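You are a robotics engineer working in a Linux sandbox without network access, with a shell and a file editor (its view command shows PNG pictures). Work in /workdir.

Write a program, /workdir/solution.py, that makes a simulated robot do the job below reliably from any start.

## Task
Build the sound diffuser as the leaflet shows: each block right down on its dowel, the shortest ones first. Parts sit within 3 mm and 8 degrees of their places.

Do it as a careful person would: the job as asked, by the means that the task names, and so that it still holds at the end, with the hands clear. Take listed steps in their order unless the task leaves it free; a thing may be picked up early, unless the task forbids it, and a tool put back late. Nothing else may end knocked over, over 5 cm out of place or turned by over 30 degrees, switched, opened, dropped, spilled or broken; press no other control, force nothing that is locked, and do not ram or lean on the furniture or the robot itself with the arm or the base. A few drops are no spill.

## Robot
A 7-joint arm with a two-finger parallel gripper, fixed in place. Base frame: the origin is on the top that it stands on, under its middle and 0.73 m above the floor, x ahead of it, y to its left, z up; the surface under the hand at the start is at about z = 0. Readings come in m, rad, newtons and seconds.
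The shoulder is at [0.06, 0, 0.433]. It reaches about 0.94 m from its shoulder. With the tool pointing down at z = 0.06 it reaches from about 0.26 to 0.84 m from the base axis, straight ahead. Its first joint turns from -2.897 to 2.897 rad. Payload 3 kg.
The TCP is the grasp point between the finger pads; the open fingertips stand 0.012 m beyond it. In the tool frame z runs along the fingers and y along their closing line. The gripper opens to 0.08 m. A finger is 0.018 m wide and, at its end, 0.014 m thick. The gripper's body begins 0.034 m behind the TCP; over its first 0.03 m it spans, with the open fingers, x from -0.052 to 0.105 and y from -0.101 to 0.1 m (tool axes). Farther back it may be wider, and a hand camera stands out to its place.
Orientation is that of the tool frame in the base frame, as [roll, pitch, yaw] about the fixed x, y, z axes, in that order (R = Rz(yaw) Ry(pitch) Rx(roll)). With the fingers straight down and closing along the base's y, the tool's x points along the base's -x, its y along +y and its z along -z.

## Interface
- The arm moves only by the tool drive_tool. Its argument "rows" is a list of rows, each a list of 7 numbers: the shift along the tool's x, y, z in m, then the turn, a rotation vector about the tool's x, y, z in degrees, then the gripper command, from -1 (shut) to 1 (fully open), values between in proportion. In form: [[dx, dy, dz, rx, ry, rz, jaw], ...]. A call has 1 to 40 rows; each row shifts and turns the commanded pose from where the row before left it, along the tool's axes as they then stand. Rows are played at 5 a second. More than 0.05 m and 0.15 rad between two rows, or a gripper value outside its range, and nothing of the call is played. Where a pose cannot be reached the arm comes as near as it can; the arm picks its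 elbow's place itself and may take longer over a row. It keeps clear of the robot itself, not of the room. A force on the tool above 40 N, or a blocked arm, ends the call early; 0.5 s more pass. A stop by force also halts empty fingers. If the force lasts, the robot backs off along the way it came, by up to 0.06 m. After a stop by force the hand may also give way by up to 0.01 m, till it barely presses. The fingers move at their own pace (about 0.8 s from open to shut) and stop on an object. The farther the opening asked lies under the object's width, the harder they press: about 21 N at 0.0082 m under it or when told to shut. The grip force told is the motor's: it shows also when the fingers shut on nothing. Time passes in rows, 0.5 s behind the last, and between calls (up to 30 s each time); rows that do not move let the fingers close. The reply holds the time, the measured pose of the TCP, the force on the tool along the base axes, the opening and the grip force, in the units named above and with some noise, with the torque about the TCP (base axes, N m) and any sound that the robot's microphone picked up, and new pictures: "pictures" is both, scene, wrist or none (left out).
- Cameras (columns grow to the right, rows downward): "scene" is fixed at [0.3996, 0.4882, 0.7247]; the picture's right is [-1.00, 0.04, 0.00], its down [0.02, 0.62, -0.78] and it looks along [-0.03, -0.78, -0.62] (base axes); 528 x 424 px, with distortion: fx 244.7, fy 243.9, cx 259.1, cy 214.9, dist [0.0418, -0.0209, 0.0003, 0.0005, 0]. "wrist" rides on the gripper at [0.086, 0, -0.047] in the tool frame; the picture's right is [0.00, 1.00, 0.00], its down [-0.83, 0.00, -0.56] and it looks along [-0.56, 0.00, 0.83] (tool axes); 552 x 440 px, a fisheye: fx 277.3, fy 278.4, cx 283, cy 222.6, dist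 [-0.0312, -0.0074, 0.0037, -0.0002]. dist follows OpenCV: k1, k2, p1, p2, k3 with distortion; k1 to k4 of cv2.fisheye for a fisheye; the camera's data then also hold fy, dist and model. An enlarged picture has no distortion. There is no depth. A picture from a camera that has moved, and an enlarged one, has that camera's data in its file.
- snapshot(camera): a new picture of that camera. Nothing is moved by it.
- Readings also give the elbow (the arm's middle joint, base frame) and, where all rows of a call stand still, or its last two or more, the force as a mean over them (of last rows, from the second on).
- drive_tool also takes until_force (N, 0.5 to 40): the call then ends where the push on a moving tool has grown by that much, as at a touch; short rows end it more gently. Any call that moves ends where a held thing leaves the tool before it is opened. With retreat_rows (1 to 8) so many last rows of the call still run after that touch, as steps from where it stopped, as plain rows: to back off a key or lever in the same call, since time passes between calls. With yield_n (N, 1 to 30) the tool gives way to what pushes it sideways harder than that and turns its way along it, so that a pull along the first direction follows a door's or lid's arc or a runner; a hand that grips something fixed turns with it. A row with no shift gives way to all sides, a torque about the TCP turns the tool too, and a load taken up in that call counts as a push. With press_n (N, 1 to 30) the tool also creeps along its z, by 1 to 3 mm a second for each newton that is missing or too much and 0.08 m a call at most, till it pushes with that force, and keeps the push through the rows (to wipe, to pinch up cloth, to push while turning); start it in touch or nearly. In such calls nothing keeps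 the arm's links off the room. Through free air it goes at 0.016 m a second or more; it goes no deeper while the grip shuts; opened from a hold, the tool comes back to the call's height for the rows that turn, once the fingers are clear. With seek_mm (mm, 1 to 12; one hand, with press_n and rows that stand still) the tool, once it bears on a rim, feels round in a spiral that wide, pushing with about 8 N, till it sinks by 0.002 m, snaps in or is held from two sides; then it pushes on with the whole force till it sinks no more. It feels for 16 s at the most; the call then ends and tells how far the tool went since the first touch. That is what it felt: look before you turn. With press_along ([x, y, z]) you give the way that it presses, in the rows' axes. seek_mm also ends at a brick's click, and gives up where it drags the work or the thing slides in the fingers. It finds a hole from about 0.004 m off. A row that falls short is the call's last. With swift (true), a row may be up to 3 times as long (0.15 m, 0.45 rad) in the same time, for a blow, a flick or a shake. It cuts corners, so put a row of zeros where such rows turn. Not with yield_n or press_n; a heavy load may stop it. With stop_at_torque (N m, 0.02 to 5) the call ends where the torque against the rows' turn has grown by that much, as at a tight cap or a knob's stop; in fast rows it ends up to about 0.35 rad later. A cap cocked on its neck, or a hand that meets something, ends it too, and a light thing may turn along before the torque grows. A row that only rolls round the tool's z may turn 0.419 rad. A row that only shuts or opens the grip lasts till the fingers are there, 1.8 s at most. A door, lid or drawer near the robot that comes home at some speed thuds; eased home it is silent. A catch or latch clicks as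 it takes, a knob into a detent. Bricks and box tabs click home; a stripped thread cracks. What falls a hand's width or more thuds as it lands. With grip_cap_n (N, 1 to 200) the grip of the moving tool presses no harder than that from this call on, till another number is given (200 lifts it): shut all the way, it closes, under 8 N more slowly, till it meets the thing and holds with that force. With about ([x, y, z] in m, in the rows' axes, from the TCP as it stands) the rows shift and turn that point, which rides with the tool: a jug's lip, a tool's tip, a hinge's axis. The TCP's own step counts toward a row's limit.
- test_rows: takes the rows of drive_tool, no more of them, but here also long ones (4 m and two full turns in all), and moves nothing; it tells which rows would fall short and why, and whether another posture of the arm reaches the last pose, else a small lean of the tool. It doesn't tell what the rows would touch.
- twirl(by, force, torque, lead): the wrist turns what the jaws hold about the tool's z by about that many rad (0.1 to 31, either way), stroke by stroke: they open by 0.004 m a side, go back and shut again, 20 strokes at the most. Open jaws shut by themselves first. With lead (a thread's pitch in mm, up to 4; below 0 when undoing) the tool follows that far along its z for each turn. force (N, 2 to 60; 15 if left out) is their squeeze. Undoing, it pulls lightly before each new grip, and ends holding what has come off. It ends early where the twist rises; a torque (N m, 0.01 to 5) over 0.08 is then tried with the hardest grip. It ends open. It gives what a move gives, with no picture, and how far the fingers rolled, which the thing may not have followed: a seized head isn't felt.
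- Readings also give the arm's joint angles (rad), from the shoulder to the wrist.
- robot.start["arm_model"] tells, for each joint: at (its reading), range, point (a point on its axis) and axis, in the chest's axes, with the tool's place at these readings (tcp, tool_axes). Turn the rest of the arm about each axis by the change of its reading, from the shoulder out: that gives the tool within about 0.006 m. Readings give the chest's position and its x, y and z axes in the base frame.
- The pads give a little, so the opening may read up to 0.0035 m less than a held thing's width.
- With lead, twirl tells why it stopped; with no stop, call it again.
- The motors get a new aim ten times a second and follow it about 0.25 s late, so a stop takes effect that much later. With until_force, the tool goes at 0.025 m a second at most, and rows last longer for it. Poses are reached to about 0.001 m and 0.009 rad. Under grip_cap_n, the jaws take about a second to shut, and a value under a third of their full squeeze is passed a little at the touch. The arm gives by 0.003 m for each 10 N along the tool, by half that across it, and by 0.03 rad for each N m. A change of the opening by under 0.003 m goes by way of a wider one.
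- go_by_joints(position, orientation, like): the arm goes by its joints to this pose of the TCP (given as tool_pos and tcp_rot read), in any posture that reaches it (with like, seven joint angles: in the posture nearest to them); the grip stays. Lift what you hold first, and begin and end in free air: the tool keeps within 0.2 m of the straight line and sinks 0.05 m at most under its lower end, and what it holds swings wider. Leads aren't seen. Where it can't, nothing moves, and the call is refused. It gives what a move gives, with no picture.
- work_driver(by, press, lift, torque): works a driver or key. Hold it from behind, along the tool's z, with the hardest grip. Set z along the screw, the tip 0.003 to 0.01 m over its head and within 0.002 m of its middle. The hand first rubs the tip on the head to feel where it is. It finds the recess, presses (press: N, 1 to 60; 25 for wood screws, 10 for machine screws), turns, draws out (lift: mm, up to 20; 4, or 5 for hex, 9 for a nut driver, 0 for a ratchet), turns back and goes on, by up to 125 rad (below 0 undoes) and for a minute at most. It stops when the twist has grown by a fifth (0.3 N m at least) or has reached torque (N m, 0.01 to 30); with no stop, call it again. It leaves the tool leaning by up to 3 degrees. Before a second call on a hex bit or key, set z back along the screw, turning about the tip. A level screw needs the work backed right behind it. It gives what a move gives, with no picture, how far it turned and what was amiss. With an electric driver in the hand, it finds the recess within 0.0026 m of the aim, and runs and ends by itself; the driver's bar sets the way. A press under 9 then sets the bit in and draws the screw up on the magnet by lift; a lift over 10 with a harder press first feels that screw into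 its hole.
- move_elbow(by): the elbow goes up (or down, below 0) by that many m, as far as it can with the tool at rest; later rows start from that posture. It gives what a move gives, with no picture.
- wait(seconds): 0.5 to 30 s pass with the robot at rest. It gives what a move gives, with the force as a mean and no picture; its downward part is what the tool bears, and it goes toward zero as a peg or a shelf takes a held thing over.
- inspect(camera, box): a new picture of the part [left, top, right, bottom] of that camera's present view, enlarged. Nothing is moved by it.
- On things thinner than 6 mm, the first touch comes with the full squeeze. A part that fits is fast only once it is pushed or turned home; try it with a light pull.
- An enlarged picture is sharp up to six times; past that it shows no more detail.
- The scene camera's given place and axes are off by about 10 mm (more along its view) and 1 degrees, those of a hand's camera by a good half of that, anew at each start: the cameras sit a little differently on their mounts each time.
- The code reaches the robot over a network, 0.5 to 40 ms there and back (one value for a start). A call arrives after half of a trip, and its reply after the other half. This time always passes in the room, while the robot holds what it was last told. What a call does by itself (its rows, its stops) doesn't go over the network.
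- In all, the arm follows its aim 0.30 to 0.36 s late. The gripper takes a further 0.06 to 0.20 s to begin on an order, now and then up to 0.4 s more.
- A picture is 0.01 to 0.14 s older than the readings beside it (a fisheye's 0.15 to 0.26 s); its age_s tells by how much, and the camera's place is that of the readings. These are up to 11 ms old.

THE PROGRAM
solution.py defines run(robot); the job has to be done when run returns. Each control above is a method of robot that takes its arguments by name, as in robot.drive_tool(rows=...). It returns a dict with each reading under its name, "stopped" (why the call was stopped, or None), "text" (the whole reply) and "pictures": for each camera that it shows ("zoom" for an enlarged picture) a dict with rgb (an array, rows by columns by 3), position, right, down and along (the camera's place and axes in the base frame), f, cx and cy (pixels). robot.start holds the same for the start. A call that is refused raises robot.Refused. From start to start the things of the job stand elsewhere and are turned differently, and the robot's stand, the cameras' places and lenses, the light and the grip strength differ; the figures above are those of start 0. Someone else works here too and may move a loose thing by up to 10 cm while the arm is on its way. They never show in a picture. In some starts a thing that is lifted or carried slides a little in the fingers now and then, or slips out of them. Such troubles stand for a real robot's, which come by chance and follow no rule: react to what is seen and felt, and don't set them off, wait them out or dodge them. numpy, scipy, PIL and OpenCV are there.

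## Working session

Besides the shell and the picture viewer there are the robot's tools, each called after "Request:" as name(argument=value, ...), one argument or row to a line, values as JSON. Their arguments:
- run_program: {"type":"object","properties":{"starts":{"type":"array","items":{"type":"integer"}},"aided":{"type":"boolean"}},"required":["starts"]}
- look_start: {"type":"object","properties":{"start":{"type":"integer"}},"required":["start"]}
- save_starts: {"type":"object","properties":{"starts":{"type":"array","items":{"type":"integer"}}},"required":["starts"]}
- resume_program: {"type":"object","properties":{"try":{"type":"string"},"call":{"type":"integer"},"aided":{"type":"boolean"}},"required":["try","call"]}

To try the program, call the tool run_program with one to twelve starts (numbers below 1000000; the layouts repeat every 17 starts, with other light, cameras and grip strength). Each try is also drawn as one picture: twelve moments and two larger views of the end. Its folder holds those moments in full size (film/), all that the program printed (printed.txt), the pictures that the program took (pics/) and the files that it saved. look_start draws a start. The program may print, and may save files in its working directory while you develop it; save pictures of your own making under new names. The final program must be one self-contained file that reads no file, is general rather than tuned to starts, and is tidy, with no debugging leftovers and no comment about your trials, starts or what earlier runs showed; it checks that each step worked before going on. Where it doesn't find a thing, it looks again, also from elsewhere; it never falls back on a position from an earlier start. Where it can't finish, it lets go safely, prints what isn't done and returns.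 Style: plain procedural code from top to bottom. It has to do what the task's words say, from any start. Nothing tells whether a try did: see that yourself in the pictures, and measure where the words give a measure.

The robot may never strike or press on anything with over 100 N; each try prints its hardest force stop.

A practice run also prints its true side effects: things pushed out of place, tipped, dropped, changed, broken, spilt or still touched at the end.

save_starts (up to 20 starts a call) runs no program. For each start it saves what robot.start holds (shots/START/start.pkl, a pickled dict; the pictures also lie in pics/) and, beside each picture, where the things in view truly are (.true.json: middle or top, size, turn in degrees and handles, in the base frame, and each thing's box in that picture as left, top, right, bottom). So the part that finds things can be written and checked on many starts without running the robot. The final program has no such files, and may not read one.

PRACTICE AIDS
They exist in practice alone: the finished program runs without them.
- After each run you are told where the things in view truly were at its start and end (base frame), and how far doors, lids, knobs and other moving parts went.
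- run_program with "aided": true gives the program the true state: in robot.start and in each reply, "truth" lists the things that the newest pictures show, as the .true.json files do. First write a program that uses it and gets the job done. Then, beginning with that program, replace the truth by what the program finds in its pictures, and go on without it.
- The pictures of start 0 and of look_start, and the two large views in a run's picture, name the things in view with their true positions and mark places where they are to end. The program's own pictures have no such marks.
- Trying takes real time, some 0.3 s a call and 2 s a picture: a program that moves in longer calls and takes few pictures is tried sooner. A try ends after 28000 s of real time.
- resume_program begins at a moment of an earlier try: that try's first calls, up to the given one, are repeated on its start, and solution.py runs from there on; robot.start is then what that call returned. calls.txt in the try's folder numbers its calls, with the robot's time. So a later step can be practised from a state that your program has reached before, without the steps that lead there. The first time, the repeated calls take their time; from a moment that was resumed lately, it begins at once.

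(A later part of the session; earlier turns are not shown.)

```bash
cd /workdir; ls; cat mk.sh; cat cfg.json; wc -l src/*.py; cat src/p1.py
```

```text
cal0.pkl
cfg.json
col.npy
colours.txt
dev.py
ds.py
e.py
ed1.py
f1.npy
f2.npy
fit0.pkl
fit1.pkl
head.py
head2.py
head3.py
kin.py
lay.py
lib.py
match.pkl
mk.sh
mont.py
o1.txt
o2.txt
pics
px.npy
px.pkl
runs
selfq.npz
setcol.py
shots
solution.py
src
start0
state8.pkl
t1.py
t10.py
t11.py
t12.py
t13.py
t14.py
t15.py
t16.py
t17.py
t18.py
t19.py
t2.py
t20.py
t21.py
t22.py
t23.py
t24.py
t25.py
t26.py
t27.py
t28.py
t29.py
t3.py
t30.py
t31.py
t32.py
t33.py
t34.py
t35.py
t36.py
t37.py
t38.py
t39.py
t4.py
t40.py
t41.py
t42.py
t43.py
t44.py
t5.py
t6.py
t7.py
t8.py
t9.py
tsurvey.py
v
cd /workdir; cat src/p1.py src/p2.py src/p3.py src/p4.py src/p5.py src/p6.py > solution.py; [ "$1" = final ] || cat src/devtail.py >> solution.py; python -c "import ast;ast.parse(open('solution.py').read())"; wc -l solution.py
{"cap":1700,"setbacks":5,"aim":0.0,"drop":{},"drops":0}
    91 src/devtail.py
   141 src/p1.py
   204 src/p2.py
   390 src/p3.py
   253 src/p4.py
   292 src/p5.py
   662 src/p6.py
    33 src/probe.py
  2066 total
"""Builds the sound diffuser: reads the leaflet, then sets each block on its dowel, shortest first."""
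from functools import lru_cache

import cv2
import numpy as np
from scipy.sparse import csr_matrix
from scipy.sparse.csgraph import dijkstra
from scipy.spatial.distance import cdist
from scipy.spatial.transform import Rotation

# The kit, in metres.
HEIGHT = {"cream": 0.030, "teal": 0.055, "orange": 0.080, "brown": 0.105}
SIDE = 0.038
BEVEL = 0.00025
PITCH = 0.040
PLATE_SIDE = 0.168
PLATE_THICK = 0.018
DOWEL_HEIGHT = 0.015
DOWEL_WIDTH = 0.008
DOT_RADIUS = 0.0135
BOARD = np.array([0.800, 0.205, 0.009])
STOP_TOP = 0.021
MAP_SIDE = 0.105
MAP_HEIGHT = 0.062
LEAFLET_LEAN = 0.273

# How many steps may go by without one more block being set.
PATIENCE = 14

X, Y, Z = np.eye(3)
S = {}


class Trouble(Exception):
    """A step did not work out as planned."""


class Refusal(Trouble):
    """The robot would not make a move."""


# ---------------------------------------------------------------- geometry

def turn(vector):
    return Rotation.from_rotvec(vector).as_matrix()


def turn_between(start, end):
    """Rotation vector, in base axes, that takes one orientation to the other."""
    return Rotation.from_matrix(end @ np.swapaxes(start, -1, -2)).as_rotvec()


def unit(vector):
    return vector / (np.linalg.norm(vector, axis=-1, keepdims=True) + 1e-12)


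def box(low, high):
    """A box as five rows: its middle, its three axes and its half sizes."""
    low, high = np.array(low, float), np.array(high, float)
    return np.vstack([(low + high) / 2, np.eye(3), np.abs(high - low) / 2])


def placed(boxes, p, R):
    """Boxes given in a body's frame, at one pose or at a stack of poses of that body."""
    boxes = np.asarray(boxes)
    rows = boxes[:, :4] @ np.swapaxes(R, -1, -2)[..., None, :, :]
    rows[..., 0, :] += np.asarray(p)[..., None, :]
    return np.concatenate([rows, np.broadcast_to(boxes[:, 4:], rows[..., :1, :].shape)], -2)


def grown(boxes, by):
    boxes = np.array(boxes)
    boxes[..., 4, :] += by
    return boxes


def hand_boxes(width):
    """Fingers, body, cable box, camera and last link, in the tool frame."""
    half = width / 2
    parts = [box([-0.009, s * half, -0.010], [0.009, s * (half + 0.015), 0.012]) for s in (1, -1)]
    parts += [box([-0.011, s * half, -0.036], [0.011, s * (half + 0.027), -0.010]) for s in (1, -1)]
    return np.array(parts + [
        box([-0.024, -0.102, -0.075], [0.024, 0.102, -0.034]),
        box([-0.032, -0.102, -0.125], [0.032, 0.102, -0.060]),
        box([-0.053, -0.018, -0.090], [-0.024, 0.018, -0.047]),
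        box([0.072, -0.020, -0.092], [0.110, 0.020, -0.046]),
        box([0.024, -0.020, -0.102], [0.085, 0.020, -0.068]),
        box([-0.050, -0.050, -0.275], [0.050, 0.050, -0.100])])


CAMERA_IN_HAND = np.array([0.086, 0, -0.047])

# The robot's own stand, foot and column.
STAND = np.array([
    box([-0.215, -0.130, 0.070], [0.145, 0.130, 0.100]),
    box([-0.100, -0.095, 0.100], [0.135, 0.095, 0.240]),
    box([-0.010, -0.070, 0.240], [0.130, 0.070, 0.500])])


def body_boxes(kind):
    """A block about its middle, hole towards -z; the plate about the middle of its top."""
    if kind == "plate":
        half = PLATE_SIDE / 2
        return box([-half, -half, -PLATE_THICK], [half, half, 0])[None]
    if kind == "leaflet":
        return box([-0.335, -0.067, -0.003], [0.089, 0.245, 0])[None]
    half = np.array([SIDE, SIDE, HEIGHT[kind]]) / 2
    return box(-half, half)[None]


def solid(thing):
    return placed(body_boxes(thing["kind"]), thing["p"], thing["R"])


def apart_from(thing):
    return [other for other in S["things"] if other is not thing]


def is_known(thing):
    return len(apart_from(thing)) < len(S["things"])


def loose_blocks():
    return [thing for thing in S["things"] if thing["kind"] in HEIGHT and "cell" not in thing]


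def cell_place(cell):
    """Middle of a cell in the frame of the plate, with rows and columns as on the leaflet."""
    return np.array([cell[1] - 1.5, 1.5 - cell[0], 0]) * PITCH


def crosses(eye, points, boxes):
    """Whether the line of sight to each point passes through one of the boxes."""
    if len(boxes) == 0:
        return np.zeros(points.shape[:-1], bool)
    axes, half = boxes[:, 1:4], boxes[:, 4]
    start = np.einsum("bij,bj->bi", axes, eye - boxes[:, 0])
    way = np.einsum("bij,...j->...bi", axes, points - eye) + 1e-12
    first, second = (-half - start) / way, (half - start) / way
    enter, leave = np.minimum(first, second).max(-1), np.maximum(first, second).min(-1)
    return ((enter < leave) & (leave > 0) & (enter < 1)).any(-1)
```

```bash
cd /workdir; cat src/p6.py
```

```text
# ---------------------------------------------------------------- moving

def act(name, **arguments):
    """One call to the robot. Keeps the readings and the held thing's pose up to date; returns why it stopped early."""
    try:
        S["reading"] = getattr(S["robot"], name)(**arguments)
    except S["robot"].Refused as refusal:
        raise Refusal(f"the robot refused a move: {refusal}")
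    held = S["held"]
    if held:
        p, R = tool_pose()
        if S["reading"]["gripper_width"] < min(held["width"], SIDE) - 0.012:
            S.update(held=None, doubt=(held["p"] + p) / 2, things=apart_from(held))
            del held["in hand"]
            raise Trouble(f"the {held['kind']} part slipped out of the fingers")
        held["p"], held["R"] = p + R @ held["in hand"][0], R @ held["in hand"][1]
    return S["reading"]["stopped"]


def set_jaw(opening):
    S["jaw"] = float(np.clip(opening / 0.04 - 1, -1, 1))
    act("drive_tool", rows=[[0, 0, 0, 0, 0, 0, S["jaw"]]] * 3)


def glide(p, R, pace=0.012, guard=None):
    """Straight to a pose, by so many metres a row; with a guard in newtons, it ends at a touch and says so."""
    here, axes = tool_pose()
    spin = Rotation.from_matrix(axes.T @ R).as_rotvec()
    count = max(int(np.ceil(max(np.linalg.norm(p - here) / pace, np.linalg.norm(spin) / (8 * pace)))), 1)
    rows = [[*((p - here) @ axes @ turn(spin * index / count) / count), *np.degrees(spin / count), S["jaw"]]
            for index in range(count)]
    rows = np.array(rows + [[0, 0, 0, 0, 0, 0, S["jaw"]]]).tolist()
    for first in range(0, len(rows), 40):
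        if act("drive_tool", rows=rows[first:first + 40], **({"until_force": guard} if guard else {})):
            return True
    return False


def slide(p, R, pace=0.005, guard=5):
    """A guarded straight move that is not meant to touch anything."""
    if glide(p, R, pace, guard):
        S["doubt"] = p
        raise Trouble("the hand met something on its way")


def lift(height):
    p, R = tool_pose()
    glide(p + Z * height, R)


def swing(q):
    p, R, _, _ = forward(q[None])
    if act("go_by_joints", position=p[0].tolist(), orientation=Rotation.from_matrix(R[0]).as_euler("xyz").tolist(),
           like=q.tolist()):
        S["doubt"] = tool_pose()[0]
        raise Trouble("the arm met something on its way")


def follow(way, stride):
    """Goes through some postures in moves no longer than a stride; says whether the robot made them all."""
    for before, after in zip(way, way[1:]):
        for q in np.linspace(before, after, 2 + int(np.abs(after - before) @ JOINT_REACH / stride))[1:]:
            try:
                swing(q)
            except Refusal:
                S["refused"] = np.vstack([S["refused"], q]) if stride < 1 else S["refused"]
                return False
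    return True


def travel(goals):
    """Goes to the first of some postures that a clear route leads to, gently with a load, and returns its number."""
    stride = 0.15 if S["held"] else 10
    for index, goal in enumerate(goals[:4]):
        for _ in range(4):
            now = np.array(S["reading"]["joint angles"])
            way = None if (from_refused(goal[None]) < 0.02).any() else route(now, goal)
            if way is None:
                break
            if follow([now, *way], stride):
                return index
            stride = 0.15
    raise Trouble("no clear route was found")


def look():
    act("wait", seconds=0.5)
    return make_view(S["robot"].snapshot(camera="wrist")["pictures"]["wrist"], S["reading"])


def look_at(target, towards, distance, side, lowest):
    """A view of a point from a given side, as a list that is empty if there is no way to get one."""
    postures = plan_view_pose(target, towards, distance, side, lowest)
    if len(postures) == 0:
        return []
    travel(postures)
    return [look()]


def take_hold(thing, width, slack=0.005):
    set_jaw(0)
    if abs(S["reading"]["gripper_width"] - width) > slack:
        set_jaw(max(width, S["reading"]["gripper_width"]) + 0.008)
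        S.update(doubt=thing["p"], things=apart_from(thing))
        raise Trouble(f"the fingers did not close on the {thing['kind']} part")
    thing.update({"in hand": pose_in_hand(thing, *tool_pose()), "width": width})
    S["held"] = thing


def let_go(spare):
    held, S["held"] = S["held"], None
    del held["in hand"]
    set_jaw(held["width"] + spare)


# ---------------------------------------------------------------- looking over the work

def ring_posture(bearing):
    """A posture close to the robot and high over the desk, with the camera looking down and outwards."""
    p, R = around(np.array([bearing]), 0.24, 0.28), leaning(np.array([bearing]), 0.35, 0)
    return inverse(p, R, plain_posture(p, R))[0][0]


def first_sweep():
    """Draws the hand in, and takes views from a ring of poses round the robot, beginning at the nearer end."""
    p, _ = tool_pose()
    start, ring = bearing(p), np.radians([-115, -85, -60, -35, -10, 15, 45])
    ring += S["random"].uniform(-0.2, 0.2, len(ring)) * (S["setbacks"] > 0)
    glide(around(start, 0.24, max(p[2], 0.3)), leaning(start, 0.35, 0), 0.015)
    ring = ring if start < ring.mean() else ring[::-1]
    for angle in np.linspace(start, ring[0], int(abs(ring[0] - start) / 0.8) + 1, endpoint=False)[1:]:
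        swing(ring_posture(angle))
    views = []
    for angle in ring:
        swing(ring_posture(angle))
        views.append(look())
    return views


def board_views():
    """Views from above along the board, with the camera on the side away from the robot."""
    p, R = S["jig"]
    along = R[:, 0] * np.sign(R[:, 0] @ (p - tool_pose()[0]))
    views = []
    for offset in (-0.3, -0.17, 0, 0.17, 0.3):
        place = p + along * offset + Z * 0.05
        outward = unit((place - S["pivot"]) * [1, 1, 0])
        views += look_at(place, Z + 0.2 * outward, 0.26, outward, 0.2)
    return views


def first_survey():
    """Finds the plate, the leaflet and the blocks, and learns how the camera sits on the hand."""
    views = first_sweep()
    measure_grey(views)
    plate, dot = find_plate(views, BOARD[2], {})
    S["dot"] = dot
    fit(views, [plate], [], (10, 4), FLAT[:2], True, match_dot)
    fit(views, [plate], [], (4, 3, 2), FLAT, True)
    leaflet, S["pattern"], S["dot"] = find_leaflet(views)
    align_plate(plate, dot)
    S.update(jig=find_jig(views, plate), plate=plate, things=[plate, leaflet])
    S["desk"] = find_desk(views)
    views += board_views()
    fit(views, [plate], [], (10, 4), FLAT[:2], True, match_dot)
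    fit(views, [plate], [], (4, 3, 2), FLAT, True)
    for kind in sorted(HEIGHT, key=HEIGHT.get, reverse=True):
        find_standing(views, kind, 0.4)
    fit(views, S["things"], S["things"], (3, 2), FLAT, True)
    S["jig"] = find_jig(views, plate)
    S["desk"] = find_desk(views)
    S["surveyed"] = True
    S["doubt"] = plate["p"] if any(map(missing, HEIGHT)) else None


def verdict(views, block, least=15):
    """True where the views show a block in its place, False where they show that it is not there, else None."""
    trial = dict(block)
    fit(views, [trial], apart_from(block), (3, 2), FLAT * 0.1)
    if trial["seen"] < least or 0.27 < trial["agrees"] < 0.42:
        return None
    return trial["agrees"] >= 0.42


def refit(views, block):
    """Fits a block to close views of it; says whether they show it."""
    trial = dict(block)
    fit(views, [trial], apart_from(block), (8, 5, 3, 2))
    found = trial["seen"] >= 15 and trial["agrees"] > 0.5 and colour_match(views, trial, apart_from(block))[0] > 0.6
    if found:
        block.update(trial)
    return found


def forget(block):
    S["things"] = apart_from(block)
    S["built"].pop(block.get("cell"), None)
    S["doubt"] = block["p"]


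def refresh(view, wanted=None):
    """Measures the wanted block anew, and checks that the loose blocks near the hand are still in their places."""
    p, _ = tool_pose()
    if wanted and not refit([view], wanted):
        seen = verdict([view], wanted)
        if seen is False:
            forget(wanted)
        elif not seen and not S["setbacks"]:
            S["doubt"] = wanted["p"]
    for block in loose_blocks():
        if block is not wanted and np.linalg.norm(block["p"] - p) < 0.2 and not S["setbacks"]:
            if verdict([view], block) is False and colour_match([view], block, S["things"])[0] < 0.6:
                forget(block)
    if S["doubt"] is not None:
        raise Trouble("a block is no longer where it was")


def fit_held(view):
    """Measures how the held block sits between the fingers, where it may have slid or swung."""
    held = S["held"]
    p, R = tool_pose()
    ways = np.diag([0.004, 0.0005, 0.004, 0.01, 0.1, 0.1 if held["width"] > SIDE else 0.01]) @ np.kron(np.eye(2), R.T)
    trials = []
    for slid, swung in [(0, 0), (0.008, 0), (0, 0.2), (0, -0.2), (0.008, 0.25), (0.008, -0.25), (0, 0.5), (0, -0.5)]:
        spin = turn(R[:, 1] * swung)
        trials.append(dict(held, p=p + spin @ (held["p"] - p) - Z * slid, R=spin @ held["R"]))
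        fit([view], trials[-1:], [], (24, 12, 8, 4, 3, 2, 2) if len(trials) > 1 else (4, 3, 2, 2), ways)
        if trials[-1]["agrees"] > 0.75:
            break
    best = max(trials, key=lambda trial: trial["agrees"])
    held["agrees"] = best["agrees"]
    if best["agrees"] > 0.4:
        held.update(p=best["p"], R=best["R"])
        held["in hand"] = pose_in_hand(held, p, R)


def settle_built():
    for block in S["things"]:
        if "cell" in block:
            block["p"], block["R"] = seat_poses(block["cell"])[0]


def fit_plate(views, reaches=(8, 5, 3, 2, 2), calibrate=False):
    """Measures the plate anew, with the blocks built on it, in close views."""
    plate = S["plate"]
    trial = dict(plate)
    fit(views, [trial], S["things"], reaches, FLAT if levelled(plate, (0, BOARD[2])) else FREE, calibrate, match_work)
    if trial["seen"] >= 20 and trial["agrees"] < 0.3:
        S["doubt"] = plate["p"]
        raise Trouble("the plate is no longer where it was")
    if trial["seen"] >= 20:
        plate.update(trial)
        settle_built()


def refind_plate(views):
    """Searches the views for the plate, on the desk, on the jig or on top of other things."""
    plate, trials = S["plate"], []
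    for level in (0, BOARD[2], STOP_TOP, 0.04, 0.064):
        try:
            trial, dot = find_plate(views, level, S["built"])
            align_plate(trial, S["dot"] if S["built"] else dot)
        except Trouble:
            continue
        fit(views, [trial], S["things"], (10, 8, 6, 4, 3, 2), FREE, False, match_work)
        trials.append(trial)
    best = max(trials, key=lambda trial: trial["agrees"] * (trial["seen"] > 60), default=None)
    if best and best["agrees"] > 0.45 and best["seen"] > 60:
        plate.update(levelled(best, (0, BOARD[2])) or best)
        S["things"] = [plate, *apart_from(plate)]
        settle_built()


def adopt_if_seated(block):
    """Counts a block as built if it sits on a free dowel of its colour."""
    for cell, kind in S["pattern"].items():
        if kind == block["kind"] and cell not in S["built"]:
            for p, R in seat_poses(cell):
                if np.linalg.norm(p - block["p"]) < 0.0025 and np.linalg.norm(turn_between(R, block["R"])) < 0.09:
                    block["cell"], S["built"][cell] = cell, kind


def find_missing(views):
    """Looks for the blocks that are unaccounted for: on their dowels, standing, or fallen."""
    for cell, kind in S["pattern"].items():
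        if missing(kind) and cell not in S["built"] and is_known(S["plate"]):
            guess = dict(zip(("p", "R"), seat_poses(cell)[0]), kind=kind)
            fit(views, [guess], S["things"], (3, 2), FLAT * 0.1)
            if is_block(views, guess, S["things"], 0.5):
                S["things"].append(guess)
    for search in (find_standing, find_fallen):
        for kind in sorted(HEIGHT, key=HEIGHT.get, reverse=True):
            if missing(kind):
                search(views, kind, 0.55)


def take_stock(views, place):
    """Checks the parts against some views of a place, and looks in them for those that are missing."""
    plate = S["plate"]
    near = [thing for thing in S["things"] if np.linalg.norm((thing["p"] - place)[:2]) < 0.22]
    try:
        if any(thing is plate for thing in near):
            fit_plate(views)
    except Trouble:
        S["things"] = apart_from(plate)
    if not is_known(plate):
        refind_plate(views)
    find_missing(views)
    gone = [block for block in near if block["kind"] in HEIGHT and "cell" not in block
            and not refit(views, block) and verdict(views, block) is False]
    for block in gone:
        forget(block)
    if gone:
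        find_missing(views)
    for block in loose_blocks():
        if "hole unseen" in block:
            find_hole(views, block)
        adopt_if_seated(block)
    settle_built()


def views_round(place):
    """Three views of a place from above, from different sides."""
    outward = unit((place - S["pivot"]) * [1, 1, 0])
    views, start = [], S["random"].uniform(0, 2 * np.pi)
    for angle in start + np.arange(3) * 2 * np.pi / 3:
        side = turn(Z * angle) @ outward
        views += look_at(place * [1, 1, 0] + Z * 0.04, Z + 0.5 * side, 0.24, side, 0.17)
    return views


def look_over():
    """Looks round the place where something went wrong, then farther afield, till all parts are found again."""
    p, R = S["jig"]
    place = S["doubt"]
    farther = [S["plate"]["p"], *(p + R[:, 0] * offset for offset in (-0.4, -0.2, 0, 0.2, 0.4))]
    for target in [place, place, *sorted(farther, key=lambda target: np.linalg.norm(target - place))]:
        views = views_round(target)
        if len(views) > 1:
            take_stock(views, target)
        if len(S["things"]) == len(S["pattern"]) + 2:
            break
    if not is_known(S["plate"]):
        raise Trouble("the plate cannot be found")
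    S["doubt"] = None


def examine(block):
    """Looks at the ends of a fallen block, to learn which of them has the hole."""
    for end in sorted([block["R"][:, 2], -block["R"][:, 2]], key=lambda end: -end[2]):
        if "hole unseen" in block and end[2] > -0.3:
            find_hole(look_at(block["p"] + end * (HEIGHT[block["kind"]] / 2 + 0.004), end + 0.9 * Z, 0.17, end, 0.06), block)


# ---------------------------------------------------------------- the steps of the job

def plate_needs_moving():
    """Whether the plate lies askew, or where something hangs over the blocks' places."""
    plate, reach = S["plate"], PLATE_SIDE / 2 + 0.01
    room_needed = box([-reach, -reach, 0.005], [reach, reach, max(HEIGHT.values()) + 0.05])[None]
    fixed = np.concatenate([room(), *(bulk(thing) for thing in S["things"] if thing["kind"] == "leaflet")])
    hemmed_in = clearance(room_needed, plate["p"][None], plate["R"][None], fixed)[0] < 0
    return not S["built"] and (hemmed_in or levelled(plate, [0]) is None)


def lift_plate():
    """Takes the plate by two dowels, and brings it out from under the robot's stand."""
    plate = S["plate"]
    q, path = plan_plate_exit(plate)
    in_hand = pose_in_hand(plate, *path[1])
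    set_jaw(0.078)
    travel([q])
    view = look()
    fit_plate([view], (5, 3, 2))
    refresh(view)
    p, R = tool_for(in_hand, plate["p"], plate["R"])
    slide(p + Z * 0.02, R)
    slide(p, R, 0.002, 3)
    take_hold(plate, PITCH * 2 ** 0.5 + DOWEL_WIDTH)
    way = [(p, R), path[2], path[5], path[-1]]
    glide(*way[1], 0.004)
    for done in (2, 3):
        if glide(*way[done], 0.004, 5):
            for pose in way[done - 1::-1]:
                glide(*pose, 0.002, 8)
            let_go(0.014)
            raise Trouble("the plate met something on its way out")


def lay_plate():
    """Lays the held plate on the open desk, square with the jig."""
    site, level = building_site(S["plate"]), S["jig"][1]
    set_down([(site, level @ turn(Z * quarter * np.pi / 2)) for quarter in range(4)])


def calibrate_at_plate():
    """Looks at the plate from all four sides, which shows exactly how the camera sits and where the plate lies."""
    plate = S["plate"]
    views = []
    start = tool_pose()[1][:, 0] * [1, 1, 0]
    for quarter in range(4):
        side = unit(turn(Z * quarter * np.pi / 2) @ start)
        views += look_at(plate["p"], Z + 0.4 * side, 0.15 + 0.06 * (quarter % 2), side, 0.05)
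    fit(views, [plate], [], (10, 4), FLAT[:2], False, match_dot)
    fit_plate(views, (10, 6, 4, 3, 2, 2), True)
    S["calibrated"] = True


def hover(goals):
    """Brings the held thing over one of some goal poses; returns that pose and a view from there."""
    held = S["held"]
    for _ in range(3):
        landings = plan_landing(held, held["in hand"], held["width"], goals)
        index = landings[travel([q for _, q, _ in landings])][0]
        view, p, R = look(), held["p"], held["R"]
        if held["kind"] in HEIGHT:
            fit_held(view)
        if np.linalg.norm(held["p"] - p) < 0.004 and np.linalg.norm(turn_between(held["R"], R)) < 0.07:
            return index, view
    raise Trouble(f"the {held['kind']} part keeps shifting in the fingers")


def set_down(goals):
    """Stands the held thing on the desk in one of some poses, lets go and draws back."""
    held = S["held"]
    goal = goals[hover(goals)[0]]
    p, R = tool_for(held["in hand"], *goal)
    if not glide(p + Z * 0.01, R, 0.003, 3):
        glide(p - Z * 0.008, R, 0.0008, 2)
    let_go(0.014)
    held["p"], held["R"] = np.r_[held["p"][:2], goal[0][2]], goal[1]
    lift(0.05)


def pick(plan):
    """Comes to a block, looks once more, grips it and takes it out into the open."""
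    block, way = plan["block"], unit(plan["back"])
    set_jaw(plan["opening"])
    travel([plan["q"]])
    view, axis = look(), block["R"][:, 2]
    refresh(view, block)
    find_hole([view], block)
    if block["R"][:, 2] @ axis < 0:
        raise Trouble("the block's hole is at its other end")
    p, R = tool_for(plan["in hand"], block["p"], block["R"])
    if stroke_clearance(hand_boxes(plan["opening"]), p[None], R[None], obstacles(), way)[0] < 0.0005:
        raise Trouble("the fingers have no room at the block")
    slide(p + way * 0.028, R)
    slide(p, R, 0.003, 3)
    take_hold(block, plan["width"], plan["width"] - 0.028 if plan["rough"] else 0.005)
    glide(p + plan["back"], R)


def seat_poses(cell):
    plate = S["plate"]
    p = plate["p"] + plate["R"] @ (cell_place(cell) + Z * HEIGHT[S["pattern"][cell]] / 2)
    return [(p, plate["R"] @ turn(Z * quarter * np.pi / 2)) for quarter in range(4)]


def first_contact(cell):
    """How high over its seat a block meets its neighbours or its dowel."""
    return max([DOWEL_HEIGHT] + [HEIGHT[kind] for other, kind in S["built"].items()
                                 if np.abs(np.subtract(other, cell)).max() == 1])


# Where to aim, about the dowel, at one try after another.
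SEARCH = np.array([(0, 0), (0, 0), (1, 0), (-1, 0), (0, 1), (0, -1)]) * 0.0015


def lower_into_place(p, R, entry):
    """Lowers the hand to a pose, slowly where the block enters the gap and meets its dowel; says whether it got there.

    A block that lands on a rim is made to feel round for the way in."""
    for _ in range(3):
        for height, pace in ((entry + 0.005, 0.005), (entry - 0.004, 0.001), (DOWEL_HEIGHT + 0.003, 0.0025), (-0.005, 0.001)):
            if tool_pose()[0][2] - p[2] > height + 0.001 and glide(p + Z * height, R, pace, 8):
                break
        above = tool_pose()[0][2] - p[2]
        if not 0.003 < above < entry + 0.004:
            break
        act("drive_tool", rows=[[0, 0, 0, 0, 0, 0, S["jaw"]]] * 3, press_n=10, seek_mm=3, press_along=(-Z @ R).tolist())
        if not 0.003 < tool_pose()[0][2] - p[2] < above - 0.002:
            break
        p = np.r_[tool_pose()[0][:2], p[2]]
    return tool_pose()[0][2] - p[2] <= 0.003


def seat(cell):
    """Sets the held block on its dowel, lets go, and looks whether it sits there."""
    block, entry = S["held"], first_contact(cell)
    quarter, view = hover(seat_poses(cell))
    for shift in SEARCH:
        fit_plate([view])
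        p, R = tool_for(block["in hand"], *seat_poses(cell)[quarter])
        if lower_into_place(p + S["plate"]["R"][:, :2] @ shift, R, entry):
            break
        lift(max(p[2] + entry + 0.012 - tool_pose()[0][2], 0.005))
        view = look()
        fit_held(view)
    else:
        raise Trouble(f"the {block['kind']} block would not go on to its dowel")
    let_go(0.005)
    lift(0.045)
    block["p"], block["R"] = seat_poses(cell)[0]
    views = [look()]
    fit_plate(views)
    block["p"], block["R"] = seat_poses(cell)[0]
    if refit(views, block) or verdict(views, block) is not False:
        adopt_if_seated(block)
    if cell not in S["built"]:
        forget(block)
        raise Trouble(f"the {block['kind']} block does not sit on its dowel")
    settle_built()


def next_cell():
    todo = [cell for cell in S["pattern"] if cell not in S["built"]]
    return min(todo, key=lambda cell: HEIGHT[S["pattern"][cell]], default=None)


def is_in_the_way(block):
    """Whether a loose block lies on the plate or close beside it."""
    reach = PLATE_SIDE / 2 + 0.015
    column = placed(box([-reach, -reach, -0.02], [reach, reach, 0.3])[None], S["plate"]["p"], S["plate"]["R"])
    return gaps(column, solid(block))[0] < 0


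def put_aside():
    """Sets the held block down on the open desk: upright if it can be done, else lying."""
    held = S["held"]
    for poses in (standing_poses, lying_poses, unchanged_poses):
        for spot in parking_spots(held):
            goals = poses(held, spot)
            if goals and plan_landing(held, held["in hand"], held["width"], goals):
                return set_down(goals)
    raise Trouble("the block cannot be set down")


def move_aside(blocks, rough=False):
    """Takes one of some blocks to the open desk, where it is easier to grip; says whether that could be done."""
    blocks = [block for block in blocks if rough or plan_picks(block, [(block["p"] + Z, block["R"])])]
    spots = [parking_spots(block) for block in blocks]
    for poses in [unchanged_poses] if rough else [standing_poses, lying_poses]:
        for rank in range(3):
            plan = best_pick([(block, poses(block, places[rank])) for block, places in zip(blocks, spots)
                              if rank < len(places) and (poses is not lying_poses or block["R"][2, 2] < 0.9)], rough)
            if plan:
                pick(plan)
                set_down(plan["goals"])
                S["doubt"] = plan["block"]["p"] if rough else None
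                return True
    return False


def build_step(cell):
    """Takes a block to its dowel; failing that, to the open desk for a better grip; failing that, clears a neighbour."""
    kind = S["pattern"][cell]
    blocks = [block for block in loose_blocks() if is_in_the_way(block)]
    blocks = blocks or [block for block in loose_blocks() if block["kind"] == kind]
    if not blocks:
        S["doubt"] = S["plate"]["p"]
        raise Trouble(f"a {kind} block is missing")
    for block in blocks:
        examine(block)
    plan = best_pick([(block, seat_poses(cell)) for block in blocks if block["kind"] == kind and "hole unseen" not in block])
    nearby = [other for other in loose_blocks() if not any(other is block for block in blocks)
              and any(np.linalg.norm(other["p"] - block["p"]) < 0.11 for block in blocks)]
    if plan:
        pick(plan)
        seat(cell)
    elif not (move_aside(blocks) or move_aside(nearby) or move_aside(blocks, rough=True)):
        raise Trouble("no block can be gripped")


def is_complete():
    """Looks the finished work over from three sides."""
    views = views_round(S["plate"]["p"])
    fit_plate(views)
    for block in [thing for thing in S["things"] if "cell" in thing]:
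        if verdict(views, block, 30) is False and not refit(views, dict(block)):
            forget(block)
    return next_cell() is None


def back_off():
    """Draws the hand straight up from whatever it was doing, as far as there is room."""
    p, R = tool_pose()
    if S["surveyed"]:
        parts = placed(load_boxes(), p, R)
        lowest = (parts[:, 0, 2] - (np.abs(parts[:, 1:4, 2]) * parts[:, 4]).sum(1)).min()
        heights = np.arange(0, 0.16 - lowest, 0.005)
        spaces = clearance(load_boxes(), p + np.outer(heights, Z), np.tile(R, (len(heights), 1, 1)), room(), 0.003)
        free = np.minimum.accumulate(spaces >= spaces[:1] - 0.001)
        if free.sum() > 1:
            glide(p + Z * heights[free][-1], R, 0.005, 10)


def next_step():
    """Does whatever is due next; returns True once the diffuser is complete."""
    if not S["surveyed"]:
        first_survey()
    elif S["held"] is S["plate"]:
        lay_plate()
    elif S["held"]:
        put_aside()
    elif S["doubt"] is not None:
        look_over()
    elif plate_needs_moving():
        lift_plate()
    elif not S["calibrated"]:
        calibrate_at_plate()
    elif next_cell():
        build_step(next_cell())
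    else:
        return is_complete()
    return False


def give_up():
    """Lowers whatever is held on to the nearest free part of the desk, draws the hand clear and says what is left."""
    try:
        back_off()
        if S["held"]:
            spots, (p, R) = desk_spots(), tool_pose()
            free = (from_desk_edge(spots) > 0.06) & (elbow_room(spots, 0.015, S["held"]) > 0.07)
            spot = spots[(np.linalg.norm(spots - p, axis=1) - free).argmin()]
            glide(spot + Z * p[2], R, 0.005, 5)
            if from_desk_edge(tool_pose()[0]) > 0 and glide(tool_pose()[0] * [1, 1, 0], R, 0.003, 3):
                let_go(0.014)
                back_off()
    except Trouble as trouble:
        print(f"Setback: {trouble}.")
    left = [kind for cell, kind in S["pattern"].items() if cell not in S["built"]]
    counts = ", ".join(f"{left.count(kind)} {kind}" for kind in HEIGHT if kind in left)
    print(f"Not done: {counts or 'the'} blocks are not known to sit on their dowels.")


def run(robot):
    S.clear()
    S.update(robot=robot, reading=robot.start, jaw=1.0, held=None, things=[], pattern={}, built={}, mount=np.zeros(6),
             random=np.random.default_rng(0), refused=np.zeros((0, 7)), doubt=None, surveyed=False, calibrated=False, setbacks=0)
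    learn_arm(robot.start)
    learn_camera(robot.start)
    troubled, most_built, steps_left = False, 0, PATIENCE
    while steps_left > 0:
        steps_left -= 1
        try:
            if troubled:
                troubled = False
                back_off()
            if next_step():
                print("Done: every block sits on its dowel.")
                return
        except Trouble as trouble:
            print(f"Setback: {trouble}.")
            S["setbacks"] += 1
            troubled = True
        if len(S["built"]) > most_built:
            most_built, steps_left, S["setbacks"] = len(S["built"]), PATIENCE, 0
    give_up()
```

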